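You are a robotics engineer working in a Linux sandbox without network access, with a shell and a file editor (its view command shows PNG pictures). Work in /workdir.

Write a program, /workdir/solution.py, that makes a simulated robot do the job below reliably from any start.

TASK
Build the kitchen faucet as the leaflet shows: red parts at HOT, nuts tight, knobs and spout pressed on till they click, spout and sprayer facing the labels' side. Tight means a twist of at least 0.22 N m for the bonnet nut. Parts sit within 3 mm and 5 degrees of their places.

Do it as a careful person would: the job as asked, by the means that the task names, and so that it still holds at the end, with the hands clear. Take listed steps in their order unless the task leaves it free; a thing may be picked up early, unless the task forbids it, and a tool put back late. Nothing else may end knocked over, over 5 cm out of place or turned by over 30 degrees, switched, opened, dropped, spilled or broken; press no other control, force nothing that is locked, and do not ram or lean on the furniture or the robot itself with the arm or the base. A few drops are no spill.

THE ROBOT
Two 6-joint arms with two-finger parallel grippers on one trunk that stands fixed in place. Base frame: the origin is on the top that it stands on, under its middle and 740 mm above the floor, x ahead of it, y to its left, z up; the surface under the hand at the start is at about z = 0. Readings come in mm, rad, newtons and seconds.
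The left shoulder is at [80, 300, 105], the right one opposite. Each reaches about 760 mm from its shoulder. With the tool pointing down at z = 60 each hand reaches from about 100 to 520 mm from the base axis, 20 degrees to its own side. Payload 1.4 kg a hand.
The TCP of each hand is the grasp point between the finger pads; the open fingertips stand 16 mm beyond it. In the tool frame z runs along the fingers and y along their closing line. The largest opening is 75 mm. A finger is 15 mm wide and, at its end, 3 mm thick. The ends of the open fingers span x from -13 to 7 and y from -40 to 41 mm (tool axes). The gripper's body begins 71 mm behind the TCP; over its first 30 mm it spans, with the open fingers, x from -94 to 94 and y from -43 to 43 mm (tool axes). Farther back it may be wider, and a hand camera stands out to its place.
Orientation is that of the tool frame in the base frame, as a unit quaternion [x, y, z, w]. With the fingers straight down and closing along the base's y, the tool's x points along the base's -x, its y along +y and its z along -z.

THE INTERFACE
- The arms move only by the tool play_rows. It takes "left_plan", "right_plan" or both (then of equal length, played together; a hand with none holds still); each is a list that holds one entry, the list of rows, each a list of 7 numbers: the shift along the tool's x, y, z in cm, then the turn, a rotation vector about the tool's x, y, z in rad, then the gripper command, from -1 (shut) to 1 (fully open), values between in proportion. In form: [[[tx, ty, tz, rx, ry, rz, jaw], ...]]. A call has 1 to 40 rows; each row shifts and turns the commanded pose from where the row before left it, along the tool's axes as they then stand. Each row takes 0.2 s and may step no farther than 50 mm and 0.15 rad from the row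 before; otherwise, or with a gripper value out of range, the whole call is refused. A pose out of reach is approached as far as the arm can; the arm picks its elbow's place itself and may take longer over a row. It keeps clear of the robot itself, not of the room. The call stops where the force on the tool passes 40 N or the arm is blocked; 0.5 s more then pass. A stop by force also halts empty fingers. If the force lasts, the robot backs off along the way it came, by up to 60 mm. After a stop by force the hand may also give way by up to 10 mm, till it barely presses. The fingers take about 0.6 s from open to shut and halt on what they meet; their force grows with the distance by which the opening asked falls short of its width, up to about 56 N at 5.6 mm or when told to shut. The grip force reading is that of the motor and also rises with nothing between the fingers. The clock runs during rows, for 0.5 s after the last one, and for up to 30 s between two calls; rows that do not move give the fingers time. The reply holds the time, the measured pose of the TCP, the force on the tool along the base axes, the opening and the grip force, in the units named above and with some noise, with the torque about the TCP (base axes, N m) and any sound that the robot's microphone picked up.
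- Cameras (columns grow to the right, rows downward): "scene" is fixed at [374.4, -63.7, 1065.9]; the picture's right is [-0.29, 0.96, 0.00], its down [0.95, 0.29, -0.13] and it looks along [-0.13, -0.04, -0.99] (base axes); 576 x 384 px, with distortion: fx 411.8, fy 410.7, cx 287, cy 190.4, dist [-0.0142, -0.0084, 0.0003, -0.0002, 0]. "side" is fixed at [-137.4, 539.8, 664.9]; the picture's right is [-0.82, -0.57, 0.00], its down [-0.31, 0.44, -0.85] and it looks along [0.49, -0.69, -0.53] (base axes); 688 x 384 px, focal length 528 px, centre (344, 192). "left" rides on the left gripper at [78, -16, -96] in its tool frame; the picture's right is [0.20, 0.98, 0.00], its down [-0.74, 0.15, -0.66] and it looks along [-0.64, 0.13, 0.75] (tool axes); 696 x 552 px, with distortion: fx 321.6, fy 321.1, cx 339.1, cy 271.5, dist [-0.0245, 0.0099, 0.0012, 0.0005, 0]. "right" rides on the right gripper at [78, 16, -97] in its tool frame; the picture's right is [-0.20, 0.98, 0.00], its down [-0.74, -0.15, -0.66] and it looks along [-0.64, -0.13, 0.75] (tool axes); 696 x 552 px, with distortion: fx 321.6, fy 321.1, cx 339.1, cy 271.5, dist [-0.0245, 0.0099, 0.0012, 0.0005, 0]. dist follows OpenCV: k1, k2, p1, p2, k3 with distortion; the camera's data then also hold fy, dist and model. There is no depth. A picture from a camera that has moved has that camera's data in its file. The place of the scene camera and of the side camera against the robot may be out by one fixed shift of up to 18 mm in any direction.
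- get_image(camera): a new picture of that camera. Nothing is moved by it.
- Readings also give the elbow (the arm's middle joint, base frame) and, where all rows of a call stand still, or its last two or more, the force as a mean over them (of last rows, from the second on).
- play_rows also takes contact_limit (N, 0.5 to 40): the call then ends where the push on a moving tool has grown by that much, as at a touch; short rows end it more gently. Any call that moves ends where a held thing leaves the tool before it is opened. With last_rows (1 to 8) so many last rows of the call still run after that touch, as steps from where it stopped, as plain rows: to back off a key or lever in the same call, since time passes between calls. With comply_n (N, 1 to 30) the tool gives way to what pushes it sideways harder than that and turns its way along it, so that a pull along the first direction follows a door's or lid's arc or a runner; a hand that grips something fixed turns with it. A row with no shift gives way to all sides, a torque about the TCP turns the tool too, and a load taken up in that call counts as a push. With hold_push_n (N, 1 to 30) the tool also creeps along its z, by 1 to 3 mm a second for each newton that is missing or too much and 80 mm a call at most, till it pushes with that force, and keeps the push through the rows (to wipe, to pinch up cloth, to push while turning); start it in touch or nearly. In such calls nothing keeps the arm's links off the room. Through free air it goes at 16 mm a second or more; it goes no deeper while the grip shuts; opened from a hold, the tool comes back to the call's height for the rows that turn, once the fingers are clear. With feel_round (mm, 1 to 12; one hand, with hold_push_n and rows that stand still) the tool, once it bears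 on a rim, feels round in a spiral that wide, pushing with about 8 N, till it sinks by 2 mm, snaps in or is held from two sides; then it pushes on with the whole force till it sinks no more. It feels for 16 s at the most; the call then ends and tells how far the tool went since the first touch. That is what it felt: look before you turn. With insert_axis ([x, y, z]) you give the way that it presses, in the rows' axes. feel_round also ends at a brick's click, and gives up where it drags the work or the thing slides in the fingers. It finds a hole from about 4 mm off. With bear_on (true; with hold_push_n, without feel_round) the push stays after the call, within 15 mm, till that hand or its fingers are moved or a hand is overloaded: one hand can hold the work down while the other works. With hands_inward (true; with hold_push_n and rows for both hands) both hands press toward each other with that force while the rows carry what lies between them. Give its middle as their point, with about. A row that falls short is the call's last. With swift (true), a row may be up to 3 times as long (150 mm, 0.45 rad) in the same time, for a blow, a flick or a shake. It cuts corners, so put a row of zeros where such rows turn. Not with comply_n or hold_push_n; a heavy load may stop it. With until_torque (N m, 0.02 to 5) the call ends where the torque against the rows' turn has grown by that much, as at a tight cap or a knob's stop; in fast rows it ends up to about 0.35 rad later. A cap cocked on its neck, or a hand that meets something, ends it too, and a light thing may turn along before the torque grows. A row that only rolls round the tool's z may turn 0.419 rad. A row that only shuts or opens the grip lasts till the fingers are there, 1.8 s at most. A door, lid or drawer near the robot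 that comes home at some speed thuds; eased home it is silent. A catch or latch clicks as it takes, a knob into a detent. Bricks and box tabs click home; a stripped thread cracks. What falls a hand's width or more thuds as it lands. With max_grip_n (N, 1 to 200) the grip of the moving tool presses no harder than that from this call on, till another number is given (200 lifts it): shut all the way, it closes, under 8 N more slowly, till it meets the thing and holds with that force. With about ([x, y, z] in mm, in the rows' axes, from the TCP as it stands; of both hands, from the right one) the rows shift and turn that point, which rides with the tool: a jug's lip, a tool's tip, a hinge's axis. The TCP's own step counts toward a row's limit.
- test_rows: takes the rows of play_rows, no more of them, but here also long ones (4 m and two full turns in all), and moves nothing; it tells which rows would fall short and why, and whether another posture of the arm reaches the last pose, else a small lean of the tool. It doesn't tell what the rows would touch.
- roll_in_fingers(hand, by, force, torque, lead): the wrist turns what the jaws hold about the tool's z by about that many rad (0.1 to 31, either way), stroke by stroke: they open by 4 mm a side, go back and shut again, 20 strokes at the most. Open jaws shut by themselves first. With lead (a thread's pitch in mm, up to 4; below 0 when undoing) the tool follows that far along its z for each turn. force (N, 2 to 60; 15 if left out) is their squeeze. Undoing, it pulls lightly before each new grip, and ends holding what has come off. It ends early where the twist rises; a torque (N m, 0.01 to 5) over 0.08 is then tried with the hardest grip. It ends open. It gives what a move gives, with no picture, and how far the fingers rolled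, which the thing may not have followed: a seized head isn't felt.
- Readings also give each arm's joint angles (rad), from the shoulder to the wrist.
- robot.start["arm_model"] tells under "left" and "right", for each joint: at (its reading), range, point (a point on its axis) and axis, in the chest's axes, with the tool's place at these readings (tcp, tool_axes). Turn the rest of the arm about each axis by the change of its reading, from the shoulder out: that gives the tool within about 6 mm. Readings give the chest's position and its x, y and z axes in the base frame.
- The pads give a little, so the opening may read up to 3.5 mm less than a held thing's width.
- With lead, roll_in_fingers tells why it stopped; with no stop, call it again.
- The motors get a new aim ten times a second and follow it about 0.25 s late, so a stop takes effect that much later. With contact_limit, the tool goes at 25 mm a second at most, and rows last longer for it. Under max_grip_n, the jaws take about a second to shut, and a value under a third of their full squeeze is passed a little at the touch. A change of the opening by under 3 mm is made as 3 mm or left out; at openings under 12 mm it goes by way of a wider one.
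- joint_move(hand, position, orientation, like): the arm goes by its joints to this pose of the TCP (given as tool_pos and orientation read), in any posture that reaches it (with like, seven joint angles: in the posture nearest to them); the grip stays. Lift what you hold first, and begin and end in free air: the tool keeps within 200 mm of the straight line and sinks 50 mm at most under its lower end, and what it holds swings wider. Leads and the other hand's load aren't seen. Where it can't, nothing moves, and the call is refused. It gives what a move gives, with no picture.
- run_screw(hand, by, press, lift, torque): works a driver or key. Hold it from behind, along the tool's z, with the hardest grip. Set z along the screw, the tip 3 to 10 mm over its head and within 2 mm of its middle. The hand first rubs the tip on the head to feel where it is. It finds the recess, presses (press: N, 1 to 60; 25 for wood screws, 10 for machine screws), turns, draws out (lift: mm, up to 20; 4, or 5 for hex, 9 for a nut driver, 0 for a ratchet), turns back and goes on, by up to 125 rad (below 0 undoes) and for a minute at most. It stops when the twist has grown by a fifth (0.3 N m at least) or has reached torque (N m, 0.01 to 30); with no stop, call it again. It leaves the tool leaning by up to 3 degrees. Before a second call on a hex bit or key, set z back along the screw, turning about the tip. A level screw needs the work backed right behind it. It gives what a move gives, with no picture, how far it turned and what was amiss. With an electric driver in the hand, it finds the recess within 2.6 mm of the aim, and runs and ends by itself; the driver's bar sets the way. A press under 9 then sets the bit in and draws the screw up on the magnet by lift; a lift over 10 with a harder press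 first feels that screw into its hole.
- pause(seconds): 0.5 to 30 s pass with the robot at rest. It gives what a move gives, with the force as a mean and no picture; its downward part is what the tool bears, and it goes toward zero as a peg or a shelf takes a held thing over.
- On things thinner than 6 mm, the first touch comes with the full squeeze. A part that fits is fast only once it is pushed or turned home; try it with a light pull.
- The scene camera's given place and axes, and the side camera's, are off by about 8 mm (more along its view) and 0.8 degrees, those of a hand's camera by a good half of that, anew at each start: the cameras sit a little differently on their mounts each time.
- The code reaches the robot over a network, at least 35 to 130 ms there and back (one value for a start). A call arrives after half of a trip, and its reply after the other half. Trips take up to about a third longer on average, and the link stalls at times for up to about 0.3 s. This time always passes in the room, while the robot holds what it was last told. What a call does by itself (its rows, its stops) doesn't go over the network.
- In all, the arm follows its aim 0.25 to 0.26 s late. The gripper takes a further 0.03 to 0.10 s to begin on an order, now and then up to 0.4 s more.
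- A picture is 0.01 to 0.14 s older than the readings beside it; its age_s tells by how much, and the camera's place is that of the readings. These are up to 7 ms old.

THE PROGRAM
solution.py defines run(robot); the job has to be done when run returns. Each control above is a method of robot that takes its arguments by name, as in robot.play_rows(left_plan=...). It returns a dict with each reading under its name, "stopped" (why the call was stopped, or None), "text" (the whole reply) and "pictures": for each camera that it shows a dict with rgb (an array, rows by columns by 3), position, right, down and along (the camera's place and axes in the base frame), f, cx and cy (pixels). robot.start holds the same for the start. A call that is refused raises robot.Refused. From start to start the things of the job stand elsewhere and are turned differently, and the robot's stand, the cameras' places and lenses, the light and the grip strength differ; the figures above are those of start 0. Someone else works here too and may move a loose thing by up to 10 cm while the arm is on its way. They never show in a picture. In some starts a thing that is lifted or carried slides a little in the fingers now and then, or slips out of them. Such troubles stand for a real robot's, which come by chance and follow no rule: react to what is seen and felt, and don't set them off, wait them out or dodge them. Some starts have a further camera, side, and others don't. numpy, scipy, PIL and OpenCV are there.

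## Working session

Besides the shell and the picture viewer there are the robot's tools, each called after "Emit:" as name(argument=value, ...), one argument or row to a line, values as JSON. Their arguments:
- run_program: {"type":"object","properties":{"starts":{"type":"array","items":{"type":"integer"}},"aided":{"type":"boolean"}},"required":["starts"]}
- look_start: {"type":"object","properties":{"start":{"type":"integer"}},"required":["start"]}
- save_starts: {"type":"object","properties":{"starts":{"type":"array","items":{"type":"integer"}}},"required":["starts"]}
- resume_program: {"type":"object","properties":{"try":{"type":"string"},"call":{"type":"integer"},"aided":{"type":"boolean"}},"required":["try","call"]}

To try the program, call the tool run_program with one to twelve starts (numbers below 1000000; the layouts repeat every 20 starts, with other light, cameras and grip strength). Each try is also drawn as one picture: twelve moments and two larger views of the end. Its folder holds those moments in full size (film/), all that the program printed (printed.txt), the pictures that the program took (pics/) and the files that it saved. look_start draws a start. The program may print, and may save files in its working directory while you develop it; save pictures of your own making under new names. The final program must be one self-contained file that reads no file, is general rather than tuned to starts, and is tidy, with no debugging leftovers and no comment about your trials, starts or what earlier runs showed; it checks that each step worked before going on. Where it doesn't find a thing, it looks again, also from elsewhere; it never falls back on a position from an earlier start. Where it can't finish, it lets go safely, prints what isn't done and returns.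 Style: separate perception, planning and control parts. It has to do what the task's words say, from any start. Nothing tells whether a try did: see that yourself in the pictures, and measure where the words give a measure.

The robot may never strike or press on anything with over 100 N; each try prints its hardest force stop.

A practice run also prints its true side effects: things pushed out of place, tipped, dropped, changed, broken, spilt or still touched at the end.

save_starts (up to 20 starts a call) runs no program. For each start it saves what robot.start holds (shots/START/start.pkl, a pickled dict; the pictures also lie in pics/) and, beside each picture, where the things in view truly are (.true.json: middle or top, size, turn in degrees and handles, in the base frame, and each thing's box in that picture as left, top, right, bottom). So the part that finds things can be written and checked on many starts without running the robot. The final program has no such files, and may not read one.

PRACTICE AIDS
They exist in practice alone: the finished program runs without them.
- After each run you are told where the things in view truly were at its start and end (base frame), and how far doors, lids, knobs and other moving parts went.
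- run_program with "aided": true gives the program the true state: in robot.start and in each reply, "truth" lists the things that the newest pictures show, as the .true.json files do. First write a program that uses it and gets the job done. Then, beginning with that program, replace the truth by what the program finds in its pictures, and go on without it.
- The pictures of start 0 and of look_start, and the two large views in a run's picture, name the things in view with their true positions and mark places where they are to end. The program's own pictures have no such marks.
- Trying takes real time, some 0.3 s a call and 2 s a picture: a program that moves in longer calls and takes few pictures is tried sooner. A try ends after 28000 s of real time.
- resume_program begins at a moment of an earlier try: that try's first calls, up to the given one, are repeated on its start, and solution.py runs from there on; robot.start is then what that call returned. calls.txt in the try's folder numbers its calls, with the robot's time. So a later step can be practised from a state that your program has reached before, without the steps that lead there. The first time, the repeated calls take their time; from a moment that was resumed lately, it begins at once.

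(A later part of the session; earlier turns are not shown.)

```bash
cd /workdir && cat src/22_arm_model.py src/30_view.py src/32_belief.py
```

```text
# ======================================================================================
# The robot's arms and grippers
# ======================================================================================

HANDS = ("left", "right")
OTHER = dict(zip(HANDS, HANDS[::-1]))
SIDE = {"left": 1.0, "right": -1.0}
SHOULDER = {hand: np.array([60.0, 300.0 * SIDE[hand], 105.0]) for hand in HANDS}
FULL_GAP = 75.0
UPPER_ARM, FOREARM, FOREARM_BEND = 264.0, np.hypot(245.0, 60.0), np.arctan2(60.0, 245.0)
WRIST_LINK, WRIST_IN_TOOL = 74.0, np.array([-44.0, 0.0, -166.3])
GRIPPER_MIDDLE = np.array([-44.0, 0.0, -110.0])
JOINT_LOW = np.array([-2.58, -1.536, 0.035, -1.536, 0.035, -2.059])
JOINT_HIGH = np.array([2.58, 2.059, 3.054, 1.536, 3.107, 2.059])
LINK_PLACES = [(0, 0.45), (0, 0.6), (0, 0.8), (1, 0), (2, 0), (2, 0.2), (2, 0.4), (2, 0.6), (2, 0.8), (3, 0), (3, 0.5)]
STIFFNESS = np.array([80.0, 80.0, 80.0, 10.0, 10.0, 10.0])
FINGER_TIP = np.array([6.0, 0.0, 15.7])
POINTING_DOWN = np.diag([-1.0, 1.0, -1.0])


def aim(yaw, pitch=0.0):
    """The tool's rotation with the fingers down, leaning by pitch toward the heading yaw, closing level."""
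    return turn((0, 0, yaw)) @ turn((0, -pitch, 0)) @ POINTING_DOWN


def about_axis(axis, angles):
    out = np.zeros(np.shape(angles) + (3, 3))
    i, j = (axis + 1) % 3, (axis + 2) % 3
    out[..., axis, axis] = 1
    out[..., i, i] = out[..., j, j] = np.cos(angles)
    out[..., j, i], out[..., i, j] = np.sin(angles), -np.sin(angles)
    return out


def links(hand, joints):
    """Shoulder, elbow, the forearm's bend and the two wrist points, and the tool's pose, for one or many postures."""
    swing, shoulder, elbow, pitch, yaw, roll = np.moveaxis(joints, -1, 0)
    lean = np.pi - shoulder - elbow - pitch
    outward = np.stack([np.cos(swing), np.sin(swing), 0 * swing], -1)
    points = [SHOULDER[hand] + 20 * outward]
    for length, angle in ((UPPER_ARM, shoulder), (60.0, shoulder + elbow - np.pi / 2), (245.0, shoulder + elbow),
                          (WRIST_LINK, np.pi - lean)):
        points.append(points[-1] + length * (np.sin(angle)[..., None] * outward + np.cos(angle)[..., None] * UP))
    tool = np.zeros(np.shape(swing) + (4, 4))
    tool[..., :3, :3] = (about_axis(2, swing) @ about_axis(1, -lean) @ about_axis(0, np.pi / 2 - yaw)
                         @ POINTING_DOWN @ about_axis(2, roll))
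    tool[..., :3, 3], tool[..., 3, 3] = points[-1] - tool[..., :3, :3] @ WRIST_IN_TOOL, 1
    return np.stack(points, -2), tool


def tool_pose(hand, joints):
    return links(hand, joints)[1]


def joints_for(hand, tool):
    """The joint angles, elbow up, for one or many poses of the tool; not a number where out of reach."""
    wrist = tool[..., :3, 3] + tool[..., :3, :3] @ WRIST_IN_TOOL - SHOULDER[hand]
    swing = np.arctan2(wrist[..., 1], wrist[..., 0])
    local = about_axis(2, -swing) @ tool[..., :3, :3]
    x, z = local[..., 0], local[..., 2]
    lean = np.arctan2(z[..., 0], -z[..., 2])
    out = np.hypot(wrist[..., 0], wrist[..., 1]) - 20 - WRIST_LINK * np.sin(lean)
    up = wrist[..., 2] + WRIST_LINK * np.cos(lean)
    span = np.hypot(out, up)
    cosine = (UPPER_ARM ** 2 + span ** 2 - FOREARM ** 2) / (2 * UPPER_ARM * span)
    shoulder = np.arctan2(out, up) - np.arccos(np.where(np.abs(cosine) <= 1, cosine, np.nan))
    forearm = np.arctan2(out - UPPER_ARM * np.sin(shoulder), up - UPPER_ARM * np.cos(shoulder)) % (2 * np.pi) + FOREARM_BEND
    rest = -np.stack([np.cos(lean), 0 * lean, np.sin(lean)], -1)
    roll = np.arctan2(np.sum(np.cross(rest, x) * z, -1), np.sum(rest * x, -1))
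    return np.stack([swing, shoulder, forearm - shoulder, np.pi - forearm - lean,
                     np.arccos(np.clip(z[..., 1], -1, 1)), roll], -1)


def joint_room(joints):
    """How far the nearest joint is from its end."""
    return np.nan_to_num(np.minimum(joints - JOINT_LOW, JOINT_HIGH - joints).min(-1), nan=-1.0)


def levers(hand, joints):
    """How strongly the gripper's weight turns each joint, 1 being a lever of 300 mm."""
    return give(hand, joints, -UP, GRIPPER_MIDDLE) * STIFFNESS / 0.3


def give(hand, joints, force, point):
    """How far past one or many postures the joints must be sent to press with a force at a point of the tool."""
    tools = tool_pose(hand, joints[..., None, :] + np.vstack([np.zeros(6), 1e-3 * np.eye(6)]))
    work = np.sum((np.sum(tools[..., :3, :3] * point, -1) + tools[..., :3, 3]) * force, -1)
    return (work[..., 1:] - work[..., :1]) / STIFFNESS


def mirrored(hand, points):
    """Points of the right gripper, placed on the given one; the left is its mirror image."""
    return np.asarray(points, float) * [1, -SIDE[hand], 1]


def camera_mount(hand):
    """Where the hand's camera is meant to sit on the tool."""
    axes = mirrored(hand, [(-0.203, 0.979, 0), (-0.739, -0.1535, -0.656), (-0.642, -0.133, 0.755)])
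    u, _, v = np.linalg.svd(axes.T * [-SIDE[hand], 1, 1])
    return pose(mirrored(hand, (78, 17, -96)), u @ v)


CAMERA_MOUNT = {hand: camera_mount(hand) for hand in HANDS}


def finger_edges(hand, gap):
    """The fingers' straight edges that the hand's own camera sees against the background."""
    lines = [[(6, gap / 2 + 24.9, -61.8), (-45, gap / 2 + 24.9, -61.8)]]
    for side in (-1, 1):
        pad = [(6, 0, 15.7), (-7.8, 0, 15.1), (-39, 0, -29.1)]
        back = [(6, 2.3, 15.7), (6, 7.3, -12.1), (6, 22, -46.7)]
        for corners in (pad, back):
            corners = (np.array(corners) + [0, gap / 2, 0]) * [1, side, 1]
            lines += zip(corners, corners[1:])
    ends = mirrored(hand, lines)
    return stacked(along(0.85 * a + 0.15 * b, 0.15 * a + 0.85 * b, 2.0) for a, b in ends)


def gripper_pieces(hand, gap):
    """The corners of the convex pieces of a gripper, in the tool's frame."""
    levels = [(15.7, -7.8, 2.3), (-12.1, -27, 7.3), (-34, -43, 17), (-47, -60, 22), (-61, -96, 25), (-68, -96, 25)]
    pieces = [[(x, side * (gap / 2 + y), z) for z, back, thickness in pair for x in (6, back) for y in (0, thickness)]
              for side in (-1, 1) for pair in zip(levels, levels[1:])]
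    for xs, ys, zs in (((6, -30), (-gap / 2, 30 - gap / 2), (-61, -70)), ((-2, -92), (-46, 46), (-66, -88)),
                       ((-10, -100), (-32, 32), (-88, -118))):
        pieces.append([(x, y, z) for x in xs for y in ys for z in zs])
    return [mirrored(hand, piece) for piece in pieces]


@functools.cache
def gripper_balls(hand, gap):
    """Balls (x, y, z, radius) that together fill the gripper, its camera and the wrist, in the tool's frame."""
    balls = []
    for z, back, thickness in ((14.5, -7.8, 2.4), (8, -12, 3.6), (0, -18, 5), (-12, -27, 7.3), (-23, -35, 12),
                               (-34, -43, 17), (-47, -60, 22), (-60, -96, 25)):
        radius = thickness / 2
        for x in np.linspace(6 - radius, back + radius, int((6 - back) / max(thickness, 6)) + 2):
            balls += [(x, side * (gap / 2 + radius), z, radius) for side in (-1, 1)]
    balls += [(x, y, -77, 14) for x in np.linspace(-8, -82, 5) for y in np.linspace(-33, 33, 4)]
    balls += [(x, 0, z, 33) for x, z in ((-30, -105), (-70, -105), (-44, -135), (-44, -166), (-44, -195))]
    balls += [(*point, 9) for point in along((-10, 0, -128), (78, 17, -108), 16)[0]] + [(83, 18, -102, 21)]
    balls = np.array(balls, float)
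    return mirrored(hand, balls[:, :3]), balls[:, 3]


def link_balls(hand, joints):
    """Balls along the arm, from above the shoulder to the wrist: their centres and radii."""
    points = links(hand, joints)[0]
    centres = [(1 - share) * points[..., k, :] + share * points[..., k + 1, :] for k, share in LINK_PLACES]
    return np.stack(centres, -2), np.full(len(LINK_PLACES), 36.0)


def arm_balls(hand, joints, tool, gap):
    """The balls of the arm and then those of its gripper."""
    (on_links, thick), (on_tool, thin) = link_balls(hand, joints), gripper_balls(hand, round(gap))
    return np.concatenate([on_links, carry(tool, on_tool)], -2), np.r_[thick, thin]


def stand(mast_margin, column_margin):
    """The mast and the arms' columns."""
    return Shape(Lathe([(0, 0), (50 + mast_margin, 0), (50 + mast_margin, 35), (35 + mast_margin, 40),
                        (33 + mast_margin, 100), (0, 100)], None),
                 Tube(np.linspace((0, 0, 90), (-150, 0, 570), 7), 18 + mast_margin, None),
                 *[Lathe([(0, 0), (37 + column_margin, 0), (37 + column_margin, 135), (0, 135)], None,
                         shift(*SHOULDER[hand][:2])) for hand in HANDS],
                 *[Slab((24, 96), SHOULDER[hand][1] + np.array([-100, 100]), (0, 4), None) for hand in HANDS])


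STAND, KEEP_OUT = stand(0, 0), stand(6, 24)

# ======================================================================================
# Perception: pictures and the fitting of outlines
# ======================================================================================

CONTRAST = np.array([[0.33, 0.34, 0.33], [1.1, -1.1, 0.0], [0.45, 0.45, -0.9]], np.float32)


def stated_pose(picture):
    u, _, v = np.linalg.svd(np.array([picture["right"], picture["down"], picture["along"]], float).T)
    return pose(picture["position"], u @ v)


def ramp(values, start, end):
    return np.clip((values - start) / (end - start), 0, 1)


def tints(rgb):
    """For each pixel the logarithms of red over green, of green over blue, and of green."""
    red, green, blue = np.moveaxis(np.log(cv2.GaussianBlur(rgb, (0, 0), 0.7) + 8), -1, 0)
    return np.stack([red - green, green - blue, green], -1)


def colour_maps(tint, glare):
    """How much each pixel looks like each of the kit's colours, from its tint relative to the table's."""
    u, v, light = np.moveaxis(tint, -1, 0)
    red, blue = ramp(u - np.maximum(v, 0), 0.2, 0.45), ramp(-u - v, 0.55, 0.85)
    brass, grey = ramp(v - np.maximum(u - 0.2, 0), 0.2, 0.42), ramp(-u - v, 0.1, 0.22) * (1 - blue)
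    table = ramp(np.hypot(u, v), 0.1, 0.05) * ramp(light, -1.5, -1.1)
    table = np.maximum(table, 0.5 * glare * (1 - brass) * (1 - red) * (1 - blue))
    return {"red": red, "blue": blue, "brass": brass, "chrome": grey, "white": grey * ramp(light, -0.9, -0.4),
            "black": ramp(-u - v, 0.1, 0.22) * ramp(light, -0.3, -0.7),
            "wood": ramp(np.hypot(u - 0.14, v - 0.14), 0.14, 0.07),
            "stone": ramp(u - v, 0.03, 0.09) * (1 - red) * (1 - blue) * (1 - grey),
            "table": table, "bare": cv2.erode(table, np.ones((3, 3)))}


class View:
    """One picture, with the arm's posture and the pose of its camera."""

    def __init__(self, picture, posture, camera):
        self.posture, self.camera = posture, camera
        self.rgb = cv2.GaussianBlur(picture["rgb"].astype(np.float32), (0, 0), 0.6)
        self.size = np.array(self.rgb.shape[1::-1])
        self.clear = np.pad(np.ones(self.size[::-1] - 8, np.uint8), 4)
        self.colours, self.blurred = {}, {}
        self.focal = np.array([picture["f"], picture.get("fy", picture["f"])], float)
        self.centre = np.array([picture["cx"], picture["cy"]], float)
        self.distortion = np.array(picture.get("dist", np.zeros(5)), float)

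    def pixels(self, local):
        """Where points given in the camera's frame show in the picture."""
        xy = np.clip(local[..., :2] / np.maximum(local[..., 2:], 5.0), -2, 2)
        x, y = xy[..., 0], xy[..., 1]
        k1, k2, p1, p2, _ = self.distortion
        r2 = x * x + y * y
        gain = 1 + r2 * (k1 + k2 * r2)
        bent = np.stack([x * gain + 2 * p1 * x * y + p2 * (r2 + 2 * x * x),
                         y * gain + 2 * p2 * x * y + p1 * (r2 + 2 * y * y)], -1)
        return bent * self.focal + self.centre

    def project(self, points):
        return self.pixels(carry(inverse(self.camera), points))

    def cover(self, mask, corners, margin):
        """Clears in a mask what lies behind the convex body with these corners."""
        local = carry(inverse(self.camera), corners)
        local = local[local[:, 2] > 5]
        if len(local) > 2:
            hull = cv2.convexHull(np.round(self.pixels(local)).astype(np.int32))
            cv2.fillConvexPoly(mask, hull, 0)
            cv2.polylines(mask, [hull], True, 0, 2 * margin)

    def shows(self, pixels):
        return sample(self.clear, pixels) > 0

    def likeness(self, colour, pixels, blur):
        key = colour, max(1, round(blur / 2))
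        if key not in self.blurred:
            self.blurred[key] = cv2.GaussianBlur(self.colours[colour], (0, 0), key[1])
        return np.where(self.shows(pixels), sample(self.blurred[key], pixels), 0.3)

    def normals(self, local, directions):
        step = unit(self.pixels(local + 0.2 * directions) - self.pixels(local))
        return np.stack([-step[..., 1], step[..., 0]], -1)

    def edges(self, pixels, normals, window):
        """For each pixel the likeliest edge along its normal: the offset to it and its contrast."""
        steps = np.arange(-window - 1.5, window + 1.51, 0.5)
        sideways = normals[:, None, None, ::-1] * [1, -1] * np.array([-1.0, 0.0, 1.0])[:, None]
        places = pixels[:, None, None] + steps[:, None, None] * normals[:, None, None] + sideways
        profile = sample(self.rgb, places).mean(2) @ CONTRAST.T
        slope = np.linalg.norm(profile[:, 2:] - profile[:, :-2], axis=2)
        level = profile[:, :, 0].mean(1, keepdims=True) + 15
        left, middle, right = slope[:, :-2], slope[:, 1:-1], slope[:, 2:]
        peak = (middle > left) & (middle >= right)
        merit = peak * np.sqrt(middle) * np.exp(-0.5 * (steps[2:-2] / window) ** 2 * 2)
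        at = np.arange(len(pixels)), merit.argmax(1)
        bend = np.minimum(left[at] - 2 * middle[at] + right[at], -1e-6)
        offset = steps[2:-2][at[1]] + 0.25 * np.clip((left[at] - right[at]) / bend, -1, 1)
        return offset, peak[at] * middle[at] / level[:, 0]

    def contrast(self, pixels, normals, reach):
        """How strongly the picture changes across each pixel's normal, from 0 to 1."""
        a = sample(self.rgb, pixels + reach * normals) @ CONTRAST.T
        b = sample(self.rgb, pixels - reach * normals) @ CONTRAST.T
        change = np.linalg.norm(a - b, axis=-1) / (0.5 * (a[..., 0] + b[..., 0]) + 15)
        return np.where(self.shows(pixels), change / (change + 0.15), 0.25)


class Outline:
    """The edges that a thing shows in a view, and how they move with a filter's unknowns."""

    def __init__(self, view, points, directions, to_camera, unknowns, columns, share=1.0):
        self.view, self.points, self.directions, self.to_camera, self.share = view, points, directions, to_camera, share
        self.gains, frame = np.zeros((6, len(unknowns))), to_camera(unknowns)
        for column in columns:
            step = 1e-4 * (np.arange(len(unknowns)) == column)
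            self.gains[:, column] = difference(to_camera(unknowns + step), frame) / 1e-4

    def place(self, unknowns, points=None):
        """The points' pixels, and how these move with a nudge of the thing in the camera's frame."""
        frame = self.to_camera(unknowns)
        local = carry(frame, self.points if points is None else points)
        depth = np.maximum(local[:, 2], 5.0)[:, None, None]
        slopes = np.concatenate([np.broadcast_to(np.eye(2), (len(local), 2, 2)), -local[:, :2, None] / depth], 2)
        slopes = slopes * self.view.focal[:, None] / depth
        return self.view.pixels(local), np.concatenate([slopes, np.cross((local - frame[:3, 3])[:, None], slopes)], 2)

    def normals(self, unknowns):
        frame = self.to_camera(unknowns)
        return self.view.normals(carry(frame, self.points), self.directions @ frame[:3, :3].T)

    def match(self, unknowns, window):
        """For each point: how far its edge lies off, how a nudge changes that, and how far to trust it."""
        (pixels, slopes), normals = self.place(unknowns), self.normals(unknowns)
        offsets, contrast = self.view.edges(pixels, normals, window)
        trust = contrast ** 2 / (contrast ** 2 + 0.04 ** 2) * self.view.shows(pixels)
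        return offsets, np.einsum("ni,nij->nj", normals, slopes), trust

    def likeness(self, unknowns, spots):
        """How well the picture's colours agree with the thing's coloured spots."""
        shares = [self.view.likeness(colour, self.place(unknowns, points)[0], 1).mean() for colour, points in spots.items()]
        return np.exp(np.mean(np.log(np.add(shares, 0.01)))) if shares else 0.8

    def boldness(self, unknowns):
        """The contrast across all of the outline, less what plain ground would give."""
        return np.sum(self.view.contrast(self.place(unknowns)[0], self.normals(unknowns), 1.3) - 0.33)

    def support(self, unknowns):
        """The share of the points that have an edge right where they show."""
        offsets, _, trust = self.match(unknowns, 2)
        return np.sum(trust * (np.abs(offsets) < 0.9)) / max(self.view.shows(self.place(unknowns)[0]).sum(), 8)


class Belief:
    """A Kalman filter over named groups of unknowns."""
    PIXEL_NOISE = 1.5

    def __init__(self):
        self.slots, self.mean, self.covariance = {}, np.zeros(0), np.zeros((0, 0))

    def restart(self, key, spread, mean=0.0):
        if key not in self.slots:
            self.slots[key] = slice(len(self.mean), len(self.mean) + len(spread))
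            self.mean, self.covariance = np.pad(self.mean, (0, len(spread))), np.pad(self.covariance, (0, len(spread)))
        self.loosen(key, spread, keep=0.0)
        self.mean[self.slots[key]] = mean

    def loosen(self, key, spread, keep=1.0):
        """Keeps a share of a group's values and adds doubt to them."""
        slot, keep = self.slots[key], np.broadcast_to(keep, np.shape(spread))
        self.mean[slot] *= keep
        self.covariance[slot] *= keep[:, None]
        self.covariance[:, slot] *= keep
        self.covariance[slot, slot] += np.diag(np.square(spread))

    def columns(self, keys):
        return [k for key in keys for k in range(len(self.mean))[self.slots[key]]]

    def learn(self, predict, observed, noise):
        """Takes in that a function of the unknowns was observed to have these values."""
        expected = predict(self.mean)
        slopes = np.array([predict(self.mean + step) - expected for step in 1e-4 * np.eye(len(self.mean))]).T / 1e-4
        cross = self.covariance @ slopes.T
        gain = cross @ np.linalg.inv(slopes @ cross + np.diag(np.broadcast_to(noise, expected.shape) ** 2))
        self.mean, self.covariance = self.mean + gain @ (observed - expected), self.covariance - gain @ cross.T

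    def fit(self, outlines, windows, start=None):
        """The mean and covariance that the outlines' edges lead to; nothing is changed yet."""
        gains = np.vstack([outline.gains for outline in outlines])
        cross = self.covariance @ gains.T
        spread, unknowns = gains @ cross, self.mean if start is None else start
        for window in windows:
            matches = [outline.match(unknowns, window) for outline in outlines]
            offsets, trust = (np.concatenate([match[k] for match in matches]) for k in (0, 2))
            slopes = block_diag(*[match[1] for match in matches])
            wanted = offsets + slopes @ gains @ (unknowns - self.mean)
            for scale in np.maximum(window * np.array([0.6, 0.4, 0.3, 0.2, 0.2]), 0.5):
                misses = wanted - slopes @ (gains @ (unknowns - self.mean))
                weighted = slopes.T * trust / (1 + (misses / scale) ** 2) ** 2 / self.PIXEL_NOISE ** 2
                told = weighted @ slopes
                share = np.linalg.inv(np.eye(len(told)) + told @ spread)
                unknowns = self.mean + cross @ share @ weighted @ wanted
        covariance = self.covariance - cross @ share @ told @ cross.T
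        return unknowns, (covariance + covariance.T) / 2

    def guesses(self, outline, spots, count):
        """Searches the range of doubt, coarse to fine, for where the outline and its coloured spots fit best."""
        cross = self.covariance @ outline.gains.T
        sizes, axes = np.linalg.eigh(outline.gains @ cross)
        sizes = np.maximum(sizes, 1e-12)
        few = np.linspace(0, len(outline.points) - 1, min(len(outline.points), 120)).astype(int)
        pixels, slopes = (a[few] for a in outline.place(self.mean))
        normals, root = outline.normals(self.mean)[few], axes * np.sqrt(sizes)
        _, reach, modes = np.linalg.svd(slopes.reshape(-1, 6) @ root / np.sqrt(len(few)), full_matrices=False)
        nudges = root @ modes.T
        spots = {colour: outline.place(self.mean, points) for colour, points in spots.items()}

        def merits(cells, step):
            total = outline.view.contrast(pixels + np.einsum("nij,cj->cni", slopes @ nudges, cells), normals, step).mean(1)
            for colour, (places, moves) in spots.items():
                places = places + np.einsum("nij,cj->cni", moves @ nudges, cells)
                total += outline.view.likeness(colour, places, step).mean(1) / len(spots)
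            return total - 0.004 * np.sum(cells ** 2, 1)

        step = 1.5
        while np.prod(2 * np.floor(3.2 * reach / step) + 1) > 6000:
            step *= 1.25
        cells = lattice([np.arange(-n, n + 1) for n in np.floor(3.2 * reach / step)]) * step / reach
        cells = cells[np.linalg.norm(cells, axis=1) < 4]
        while True:
            cells = spread_out(cells, merits(cells, step), step / reach, 3 * count)
            if step < 2:
                break
            step /= 2
            around = lattice([(-1, 0, 1) if 2.5 * r > step else (0,) for r in reach]) * step / reach
            cells = (cells[:, None] + around[np.count_nonzero(around, axis=1) <= 3]).reshape(-1, 6)
        return [self.mean + cross @ (axes / sizes) @ axes.T @ nudges @ cell for cell in cells[:count]]


def spread_out(cells, merits, apart, count):
    """The best cells, none of them a close neighbour of a better one."""
    chosen, merits = [], merits.copy()
    while len(chosen) < count and np.isfinite(merits.max()):
        chosen.append(cells[merits.argmax()])
        merits[np.all(np.abs(cells - chosen[-1]) < np.multiply(1.01, apart), 1)] = -np.inf
    return np.array(chosen)
```

```bash
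cd /workdir && cat src/34_world.py src/36_find.py
```

```text
# ======================================================================================
# Perception: where the hands, the cameras and the things truly are
# ======================================================================================

def doubt(across, up, lean, yaw):
    """The spreads of a pose: sideways and upward in mm, lean and yaw in degrees."""
    return np.array([across, across, up, lean * DEG, lean * DEG, yaw * DEG])


def read_joints(reply, hand):
    """The joint readings, with the left arm's mirrored back, and refined by the finer reading of the tool's place."""
    joints = np.array(reply[hand + "_joint angles"], float)[[0, 1, 3, 4, 5, 6]]
    if hand == "left":
        joints = joints * [-1, 1, 1, 1, -1, -1] + [0, 0, 0, 0, np.pi, 0]
    places = tool_pose(hand, joints + np.vstack([np.zeros(6), 1e-4 * np.eye(6)]))[:, :3, 3]
    slopes = (places[1:] - places[0]) / 1e-4
    return joints + slopes @ np.linalg.solve(slopes.T @ slopes + 1e4 * np.eye(3), reply[hand + "_tool_pos"] - places[0])


class Posture:
    """One or many sets of an arm's joint readings."""

    def __init__(self, hand, joints):
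        self.hand, self.joints, self.levers = hand, joints, levers(hand, joints)


class Thing:
    """A rigid thing. Its anchor is its pose on its parent: the base (None), a hand, or another thing."""

    def __init__(self, name, shape, symmetry=2 * np.pi):
        self.name, self.shape, self.symmetry, self.parent, self.anchor = name, shape, symmetry, None, None
        self.spots = {colour: scattered(shape.skin(3.0, colour), 150) for colour in shape.colours if colour != "chrome"}
        self.points = scattered(shape.skin(3.0), int(min(40 + shape.radius, 200)))


Fit = namedtuple("Fit", "support likeness share")


class World:
    """The best knowledge of every pose, with the errors of the arms' readings and of the cameras' places."""
    OFFSETS, SAG = np.array([0.6, 0.7, 1.1, 1.8, 1.5, 3.0]) * DEG, np.array([0, 1, 1, 1, 1, 0]) * 0.5 * DEG
    PLAY = np.array([0.14, 0.06, 0.06, 0.09, 0.1, 0.1]) * DEG
    TINT_BINS = np.arange(0.04, 0.3, 0.01), np.arange(0.14, 0.38, 0.01)

    def __init__(self, start):
        self.belief, self.things, self.clutter = Belief(), [], None
        self.postures, self.gaps, self.looked_from, self.stated, self.table_tints = {}, {}, {}, {}, {}
        self.read(start)
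        for hand in HANDS:
            self.belief.restart((hand, "joints"), np.r_[self.OFFSETS, self.SAG / 2 + 1e-6], np.r_[np.zeros(6), self.SAG])
            self.belief.restart((hand, "base"), doubt(15, 8, 0.35, 0.01), [0, 0, 0, 0, -0.75 * DEG, 0])
            self.belief.restart((hand, "play"), self.PLAY)
            self.belief.restart((hand, "camera"), doubt(5, 5, 0.35, 0.35))
            self.stated[hand] = inverse(tool_pose(hand, self.joints(hand))) @ stated_pose(start["pictures"][hand])
            self.looked_from[hand], self.table_tints[hand] = self.postures[hand], 0
        for hand in HANDS:
            self.belief.learn(lambda x: self.frame(hand, x)[:3, 3], start[hand + "_tool_pos"], 2.0)

    def read(self, reply):
        for hand in HANDS:
            self.postures[hand], self.gaps[hand] = Posture(hand, read_joints(reply, hand)), reply[hand + "_finger_gap"]

    def joints(self, hand):
        return self.postures[hand].joints

    def group(self, key, unknowns=None):
        return (self.belief.mean if unknowns is None else unknowns)[self.belief.slots[key]]

    def play_kept(self, posture):
        """The share of each joint's play, as last seen, that still holds in this posture."""
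        moved = posture.joints - self.looked_from[posture.hand].joints
        return np.exp(-(moved / 0.005) ** 2 - np.linalg.norm(moved, axis=-1, keepdims=True) / 0.4)

    def joint_errors(self, posture, unknowns=None):
        errors, play = self.group((posture.hand, "joints"), unknowns), self.group((posture.hand, "play"), unknowns)
        return errors[:6] + errors[6:] * posture.levers + self.play_kept(posture) * play

    def footing(self, hand, unknowns=None):
        """How the whole arm is displaced from where its readings have it."""
        return nudged(pose(SHOULDER[hand]), self.group((hand, "base"), unknowns)) @ pose(-SHOULDER[hand])

    def tool(self, posture, unknowns=None):
        """The tool's true pose at one or many sets of readings."""
        joints = posture.joints + self.joint_errors(posture, unknowns)
        return self.footing(posture.hand, unknowns) @ tool_pose(posture.hand, joints)

    def readings_for(self, hand, tool):
        """The joint readings at one or many true poses of the tool."""
        joints = joints_for(hand, inverse(self.footing(hand)) @ tool)
        return joints - self.joint_errors(Posture(hand, joints - self.joint_errors(Posture(hand, joints))))

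    def frame(self, of, unknowns=None):
        """The true pose of a hand's tool or of a thing."""
        if of in HANDS:
            return self.tool(self.postures[of], unknowns)
        return np.eye(4) if of is None else self.frame(of.parent, unknowns) @ self.seat(of, unknowns)

    def seat(self, thing, unknowns=None):
        """The thing's pose on its parent."""
        return nudged(thing.anchor, self.group(thing, unknowns))

    def mount(self, hand, unknowns=None):
        return nudged(CAMERA_MOUNT[hand], self.group((hand, "camera"), unknowns))

    def camera(self, posture, unknowns=None):
        return self.tool(posture, unknowns) @ self.mount(posture.hand, unknowns)

    def keys(self, of):
        if of in HANDS:
            return [(of, "base"), (of, "joints"), (of, "play")]
        return [of] + self.keys(of.parent) if of else []

    def put(self, thing, frame, spread, parent=None):
        """Starts afresh with a thing at a pose on a parent."""
        thing.parent, thing.anchor = parent, frame
        self.belief.restart(thing, spread)
        if thing not in self.things:
            self.things.append(thing)

    def state(self):
        return self.belief.mean.copy(), self.belief.covariance.copy(), dict(self.looked_from)

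    def restore(self, state):
        self.belief.mean, self.belief.covariance, self.looked_from = (part.copy() for part in state)

    def forget(self, thing):
        self.things = [other for other in self.things if thing not in self.keys(other)]

    def held_by(self, hand):
        return next((thing for thing in self.things if thing.parent == hand), None)

    def view(self, hand, picture):
        """Makes a view of a new picture, with the robot's own gripper masked and its colours sorted."""
        self.postures[hand] = Posture(hand, joints_for(hand, stated_pose(picture) @ inverse(self.stated[hand])))
        view = View(picture, self.postures[hand], self.camera(self.postures[hand]))
        for piece in gripper_pieces(hand, self.gaps[hand]):
            view.cover(view.clear, carry(self.frame(hand), piece), 3)
        for other in HANDS:
            centres, radii = link_balls(other, self.joints(other))
            if other != hand:
                centres, radii = arm_balls(other, self.joints(other), self.frame(other), self.gaps[other])
            for centre, radius in zip(centres[radii > 10], radii[radii > 10]):
                view.cover(view.clear, centre + (radius + 10) * BALL, 1)
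        tint = tints(view.rgb)
        view.colours = colour_maps(tint - self.table_tint(view, tint).astype(np.float32), ramp(view.rgb.max(2), 235, 250))
        return view

    def table_tint(self, view, tint):
        """The commonest wood-like tint on the table, over all of this camera's pictures."""
        local = carry(inverse(view.camera), lattice([np.arange(40.0, 560, 8), np.arange(-600.0, 400, 8), [0.0]]))
        pixels = view.pixels(local[local[:, 2] > 50])
        found = sample(tint, pixels[view.shows(pixels)])
        counts = np.histogram2d(found[:, 0], found[:, 1], self.TINT_BINS)[0]
        self.table_tints[view.posture.hand] += ndimage.gaussian_filter(counts, 1.5)
        peak = np.unravel_index(self.table_tints[view.posture.hand].argmax(), counts.shape)
        hue = np.array([bins[k] + 0.005 for bins, k in zip(self.TINT_BINS, peak)])
        wood = found[np.linalg.norm(found[:, :2] - hue, axis=1) < 0.05]
        return np.r_[hue, np.median(wood[:, 2]) if len(wood) > 40 else np.median(tint[..., 2]) + 0.2]

    def unexplained(self, view):
        """A mask of the view's pixels that show neither the robot nor a known thing."""
        mask = view.clear.copy()
        for shape, frame in [(STAND, np.eye(4))] + [(thing.shape, self.frame(thing)) for thing in self.things]:
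            for piece in shape.pieces:
                view.cover(mask, carry(frame, piece), 2)
        return mask

    def attend(self, view):
        """Turns to a view: the joints' play there is only partly what it was in the view before."""
        hand = view.posture.hand
        if self.looked_from[hand] is not view.posture:
            kept = self.play_kept(view.posture)
            self.belief.loosen((hand, "play"), self.PLAY * np.sqrt(1.02 - kept ** 2), kept)
            self.belief.loosen((hand, "joints"), np.r_[self.OFFSETS, self.SAG] * 0.01)
            self.looked_from[hand] = view.posture

    def visible(self, view, thing, points, unknowns):
        """Which of the thing's points nothing else hides."""
        camera = self.camera(view.posture, unknowns)
        places = carry(self.frame(thing, unknowns), points)
        local = carry(inverse(camera), places)
        keep = (local[:, 2] > 20) & view.shows(view.pixels(local))
        for other in self.things:
            if other is not thing and keep.any():
                inward = inverse(self.frame(other, unknowns))
                keep[keep] = ~other.shape.hides(carry(inward, places[keep]), carry(inward, camera[:3, 3]), 0.8)
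        return keep

    def sight(self, view, thing):
        """The share of a thing that a view should show."""
        return self.visible(view, thing, thing.points[:30], self.belief.mean).mean()

    def outline(self, view, thing, unknowns):
        def to_camera(x):
            return inverse(self.camera(view.posture, x)) @ self.frame(thing, x)

        hand, eye = view.posture.hand, inverse(to_camera(unknowns))[:3, 3]
        spacing = max(1.2, 3 * np.linalg.norm(eye - thing.shape.middle) / view.focal[0])
        points, directions = thing.shape.edges(eye, spacing)
        keep = self.visible(view, thing, points, unknowns)
        if keep.sum() < 12:
            return None
        keys = {(hand, "camera")} | set(self.keys(hand)) ^ set(self.keys(thing))
        return Outline(view, points[keep], directions[keep], to_camera, unknowns, self.belief.columns(keys), keep.mean())

    def spots(self, view, thing, unknowns):
        """Points of each colour that show on the thing."""
        eye, found = carry(inverse(self.frame(thing, unknowns)), self.camera(view.posture, unknowns)[:3, 3]), {}
        for colour, points in thing.spots.items():
            points = points[thing.shape.distance(points + 3 * unit(eye - points)) > 1.2]
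            points = points[~thing.shape.hides(points, eye)]
            points = points[self.visible(view, thing, points, unknowns)]
            if len(points) > 3:
                found[colour] = points[::-(-len(points) // 40)]
        return found

    def best_fit(self, outline, spots, tries):
        """Searches the outline's range of doubt and fits it at the likeliest places; gives the best unknowns."""
        fits = [self.belief.fit([outline], (4, 2.5), guess)[0] for guess in self.belief.guesses(outline, spots, tries)]
        return max(fits, key=lambda x: outline.support(x) + 0.5 * outline.likeness(x, spots))

    def measure(self, view, thing, least=0.45, tries=3):
        """Fits a thing to a view, and learns from that if at least so much of its outline is there."""
        self.attend(view)
        outline = self.outline(view, thing, self.belief.mean)
        if outline is None:
            return Fit(0.0, 0.0, 0.0)
        spots = self.spots(view, thing, self.belief.mean)
        unknowns = self.best_fit(outline, spots, tries)
        outline = self.outline(view, thing, unknowns) or outline
        unknowns, covariance = self.belief.fit([outline], (3, 2), unknowns)
        fit = Fit(outline.support(unknowns), outline.likeness(unknowns, spots), outline.share)
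        if fit.support >= least:
            self.belief.mean, self.belief.covariance = unknowns, covariance
        return fit

    def follow(self, view, thing, spreads):
        """Measures a thing with more and more doubt added, and keeps the best fit. Tells whether that is a fair one."""
        before, best, state = self.state(), 0.0, None
        for number, spread in enumerate(spreads):
            if number < 2 or best < 0.6:
                self.restore(before)
                self.belief.loosen(thing, spread)
                support = self.measure(view, thing, 0.0, 4).support - 0.05 * number
                if support > best:
                    best, state = support, self.state()
        self.restore(state if best > 0.4 else before)
        return best > 0.4

    def better_yaw(self, view, thing):
        """Tries all yaws of a thing whose yaw shows only in small features. Tells whether another one was taken."""
        anchor, yaws, merits = thing.anchor, np.arange(0, thing.symmetry, 6 * DEG), []
        for yaw in yaws:
            thing.anchor = anchor @ spin(z=yaw)
            outline = self.outline(view, thing, self.belief.mean)
            merits.append(outline.boldness(self.belief.mean) if outline else 0.0)
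        better = max(merits) > merits[0] + 3
        thing.anchor = anchor @ spin(z=yaws[np.argmax(merits)]) if better else anchor
        self.last_merits = merits
        return better

    def measure_mount(self, hand, pictures):
        """Finds the camera's place on the tool from the open fingers; a mean of pictures blurs their background."""
        blend = dict(pictures[0], rgb=np.mean([picture["rgb"] for picture in pictures], 0))
        outline = Outline(View(blend, None, np.eye(4)), *finger_edges(hand, FULL_GAP),
                          lambda x: inverse(self.mount(hand, x)), self.belief.mean,
                          self.belief.columns([(hand, "camera")]))
        self.belief.mean, self.belief.covariance = self.belief.fit([outline], (2, 2), self.best_fit(outline, {}, 6))
        return outline.support(self.belief.mean)


# ======================================================================================
# Perception: finding things on the table
# ======================================================================================

@functools.cache
def probes_of(shape, rest):
    """For a shape that lies in a given way: points of each colour seen from above, of the air and table beside it."""
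    rest, skin = rest.frame, carry(rest.frame, shape.skin(4.0))
    spacing, low, high = np.clip(shape.radius / 30, 1.0, 3.0), skin.min(0), skin.max(0)
    axes = [np.arange(a - 1, b + 1, spacing) for a, b in zip(low, high)]
    grid = lattice(axes).reshape(-1, len(axes[2]), 3)
    depths = np.array([shape.distance(carry(inverse(rest), grid), 1.0, colour) for colour in shape.colours])
    tops = np.max((depths < 0) * np.arange(1, len(axes[2]) + 1), 2)
    on_top = (tops == tops.max(0)) & (tops > 0)
    probes = {}
    for colour, depth, columns in zip(shape.colours, depths, on_top):
        if columns.sum() > 0.1 * on_top.sum():
            deep = grid[columns][depth[columns] < 0.6 * max(depth[columns].min(), -5)]
            probes[colour] = scattered(deep[::1 + len(deep) // 2000], 20)
    ground = lattice([np.arange(a - 12, b + 12, 3.0) for a, b in zip(low[:2], high[:2])] + [[0.0]])
    room, nearest = cKDTree(skin[:, :2]).query(ground[:, :2])
    beside = (room > 6) & (room < 10)
    air = scattered(np.c_[ground[beside, :2], skin[nearest[beside], 2]], 24)
    return {**probes, "not " + shape.colours[on_top.sum(1).argmax()]: air, "table": scattered(ground[beside], 24)}


class TopMap:
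    """The colours of some views, laid onto level planes over the table. Known things are left out."""
    CELL, CORNER, COUNTS, BORDER = 4.0, np.array([-40.0, -740.0]), (200, 330), 64
    PLACES = (lattice([np.arange(n) for n in COUNTS]) * CELL + CORNER).reshape(*COUNTS, 2)

    def __init__(self, world, views):
        self.views, self.pixels, self.layers = views, {}, {}
        for view in views:
            view.camera = world.camera(view.posture)
        self.masks = [world.unexplained(view) for view in views]

    def samples(self, colour, height):
        """For each view the likeness to a colour at a plane's cells, and which of them it shows."""
        if height not in self.pixels:
            places = np.dstack([self.PLACES, np.full(self.COUNTS, height)]).astype(np.float32)
            self.pixels[height] = [view.project(places).astype(np.float32) for view in self.views]
        return [(sample(view.colours[colour], pixels), sample(mask, pixels) > 0)
                for view, mask, pixels in zip(self.views, self.masks, self.pixels[height])]

    def layer(self, colour, height):
        key = colour, 12.0 * round(height / 12)
        if key not in self.layers:
            total, count = 0.03, 0.2
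            for likeness, shown in self.samples(colour.split()[-1], key[1]):
                total, count = total + shown * (1 - likeness if " " in colour else likeness), count + shown
            self.layers[key] = np.pad((total / count).astype(np.float32), self.BORDER)
        return self.layers[key]

    def agreement(self, probes, rotation):
        """For each cell, how well the colours fit a thing that stands there with this rotation."""
        total = np.zeros(self.COUNTS, np.float32)
        for colour, points in probes.items():
            points, share = points @ rotation.T, np.zeros(self.COUNTS, np.float32)
            for (i, j), height in zip(np.round(points[:, :2] / self.CELL).astype(int) + self.BORDER, points[:, 2]):
                share += self.layer(colour, height)[i:i + self.COUNTS[0], j:j + self.COUNTS[1]]
            total += np.log(share / len(points) + (0.3 if colour == "table" else 0.03))
        return np.exp(total / len(probes))

    def candidates(self, thing, rest, allowed, count):
        """The likeliest poses of a thing that lies on the table in a given way."""
        probes = probes_of(thing.shape, rest)
        reach = max(np.linalg.norm(points[:, :2], axis=1).max() for points in probes.values())
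        period = thing.symmetry if tilt(rest.frame) < 0.1 else 2 * np.pi
        yaws = np.arange(0, period, np.clip(10 / reach, 4 * DEG, 30 * DEG)) if period else [0.0]
        merits = np.array([self.agreement(probes, turn((0, 0, yaw))) for yaw in yaws]) * allowed
        best, found = merits.max(0), []
        for _ in range(count):
            cell = np.unravel_index(best.argmax(), best.shape)
            frame = shift(*self.PLACES[cell]) @ spin(z=yaws[merits[(slice(None), *cell)].argmax()]) @ rest.frame
            found.append(frame)
            best[np.linalg.norm(self.PLACES - self.PLACES[cell], axis=2) < 24] = 0
        return found


class Clutter:
    """Whatever else is in the way: the space that views show, but never as bare table or as a known thing."""
    LAYER = 12.0
    HEIGHTS = np.arange(LAYER / 2, 330, LAYER)

    def __init__(self, top, world):
        filled = []
        for height in self.HEIGHTS:
            likeness, shown = (np.array(part) for part in zip(*top.samples("bare", height)))
            filled.append(np.any(shown & (likeness < 0.3), 0) & ~np.any(shown & (likeness > 0.7), 0))
        filled = ndimage.grey_closing(ndimage.grey_opening(np.dstack(filled), (3, 3, 1)), (5, 5, 1))
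        cells = np.argwhere(filled)
        places = np.c_[TopMap.PLACES[cells[:, 0], cells[:, 1]], self.HEIGHTS[cells[:, 2]]]
        for shape, frame in [(STAND, np.eye(4))] + [(thing.shape, world.frame(thing)) for thing in world.things]:
            filled[tuple(cells[shape.distance(carry(inverse(frame), places), 10) < 10].T)] = False
        filled[..., 2:] = np.logical_and.accumulate(filled[..., 2:], 2)
        inside = ndimage.distance_transform_edt(ndimage.binary_fill_holes(filled[..., 2]), TopMap.CELL)
        likely = filled & (self.HEIGHTS < 70 + 1.4 * np.maximum(inside[..., None] - 45, 0))
        self.fields = [ndimage.distance_transform_edt(~part, (TopMap.CELL, TopMap.CELL, self.LAYER)).astype(np.float32)
                       for part in (filled, likely)]

    def distances(self, points):
        """The distances from all that may be filled, and from what likely is: wide things alone are taken as tall."""
        index = (points - np.r_[TopMap.CORNER, self.HEIGHTS[0]]) / [TopMap.CELL, TopMap.CELL, self.LAYER]
        return [ndimage.map_coordinates(field, np.moveaxis(index, -1, 0), order=1, mode="nearest") - TopMap.CELL / 2
                for field in self.fields]


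class Trial:
    """A guess at a thing's pose, and what has come of fitting it to views."""

    def __init__(self, world, thing, frame, spread, parent, views):
        self.world, self.thing, self.frame, self.fits = world, thing, frame, []
        world.put(thing, frame, spread, parent)
        middle = carry(world.frame(thing), thing.shape.middle)
        worth = [world.sight(view, thing) ** 2 / np.linalg.norm(view.camera[:3, 3] - middle) for view in views]
        self.views = [views[k] for k in np.argsort(worth)[::-1] if worth[k] > 0]
        self.state = world.state()

    def adopt(self):
        self.thing.anchor = self.frame
        self.world.restore(self.state)

    def advance(self, tries):
        if len(self.fits) < len(self.views):
            self.adopt()
            self.fits.append(self.world.measure(self.views[len(self.fits)], self.thing, 0.3, tries))
            self.state = self.world.state()

    def merit(self):
        weights = np.array([fit.share ** 2 for fit in self.fits])
        return (weights @ [fit.support * np.sqrt(fit.likeness) for fit in self.fits] + 0.04) / (weights.sum() + 0.2)


def locate(world, thing, frames, spread, views, least, parent=None):
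    """Puts a thing at whichever pose fits the views best, dropping the worse ones view by view. Gives its merit."""
    world.put(thing, np.eye(4), spread, parent)
    before, trials = world.state(), []
    for frame in frames:
        trials.append(Trial(world, thing, frame, spread, parent, views))
    for keep, tries in ((len(trials), 2), (len(trials) // 3 + 2, 2), (3, 2), (2, 2)):
        trials = trials[:keep]
        for trial in trials:
            trial.advance(tries)
        trials.sort(key=Trial.merit, reverse=True)
    if trials and trials[0].merit() >= least:
        trials[0].adopt()
        return trials[0].merit()
    world.restore(before)
    world.forget(thing)
    return 0.0


class Finder:
    """Finds the kit's things in the views of a survey."""
    LEAST = 0.33

    def __init__(self, world, kit):
        self.world, self.kit = world, kit
        reach = np.min([np.linalg.norm(TopMap.PLACES - SHOULDER[hand][:2], axis=2) for hand in HANDS], 0)
        self.allowed = (reach < 680) & (TopMap.PLACES[..., 0] > -10)

    def holes(self):
        """The poses of a thing that stands in a free hole of the holder."""
        if self.kit.holder not in self.world.things:
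            return []
        taken = [self.world.frame(thing)[:2, 3] for thing in self.world.things if thing is not self.kit.holder]
        frames = [self.world.frame(self.kit.holder) @ shift(y=y, z=HOLDER_FLOOR) for y in (-HOLDER_HOLE, HOLDER_HOLE)]
        return [frame for frame in frames if all(np.linalg.norm(frame[:2, 3] - place) > 25 for place in taken)]

    def find(self, thing, views, last=()):
        """Looks for a thing where its colours show, where it may stand in the holder, and where it last was."""
        kit, spread = self.kit, doubt(6, 0.05, 0.05, 5)
        frames = [] if thing is kit.spout else TopMap(self.world, views).candidates(thing, UPRIGHT, self.allowed, 5)
        if thing is kit.body:
            frames = frames[:3] + [frame @ shift(y=2 * BODY.middle[1]) @ spin(z=np.pi) for frame in frames[:2]]
            spread = doubt(15, 0.05, 0.05, 4)
        elif thing in (kit.spout, kit.sprayer):
            frames = [frame @ spin(z=yaw) for frame in frames + self.holes() for yaw in YAWS[::6]]
            spread = doubt(5, 1, 0.5, 8) if thing is kit.spout else doubt(5, 0.5, 0.05, 25)
        elif thing in kit.cartridges:
            spread = doubt(6, 0.05, 0.05, 30)
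        return locate(self.world, thing, frames + list(last), spread, views, self.LEAST)

    def take_stock(self, views):
        """Finds the body, once, and anew all that lies loose; then maps what else is in the way."""
        world, kit = self.world, self.kit
        order = [kit.body, kit.holder, kit.spout, kit.plate, *kit.knobs, kit.sprayer, *kit.cartridges, *kit.nuts, kit.ring]
        last = {thing: [world.frame(thing)] for thing in order[1:] if thing in world.things and thing.parent is None}
        for thing in last:
            world.forget(thing)
        for view in views if kit.body in world.things else ():
            world.measure(view, kit.body)
        for thing in order:
            if thing not in world.things:
                self.find(thing, views, last.get(thing, ()))
        if all(nut in world.things and nut.parent is None for nut in kit.nuts):
            seats = sorted((nut.seat for nut in kit.nuts), key=lambda seat: seat[1, 3])
            for nut, seat in zip(sorted(kit.nuts, key=lambda nut: world.frame(nut)[1, 3]), seats):
                nut.seat = seat
        world.clutter = Clutter(TopMap(world, views), world)
```

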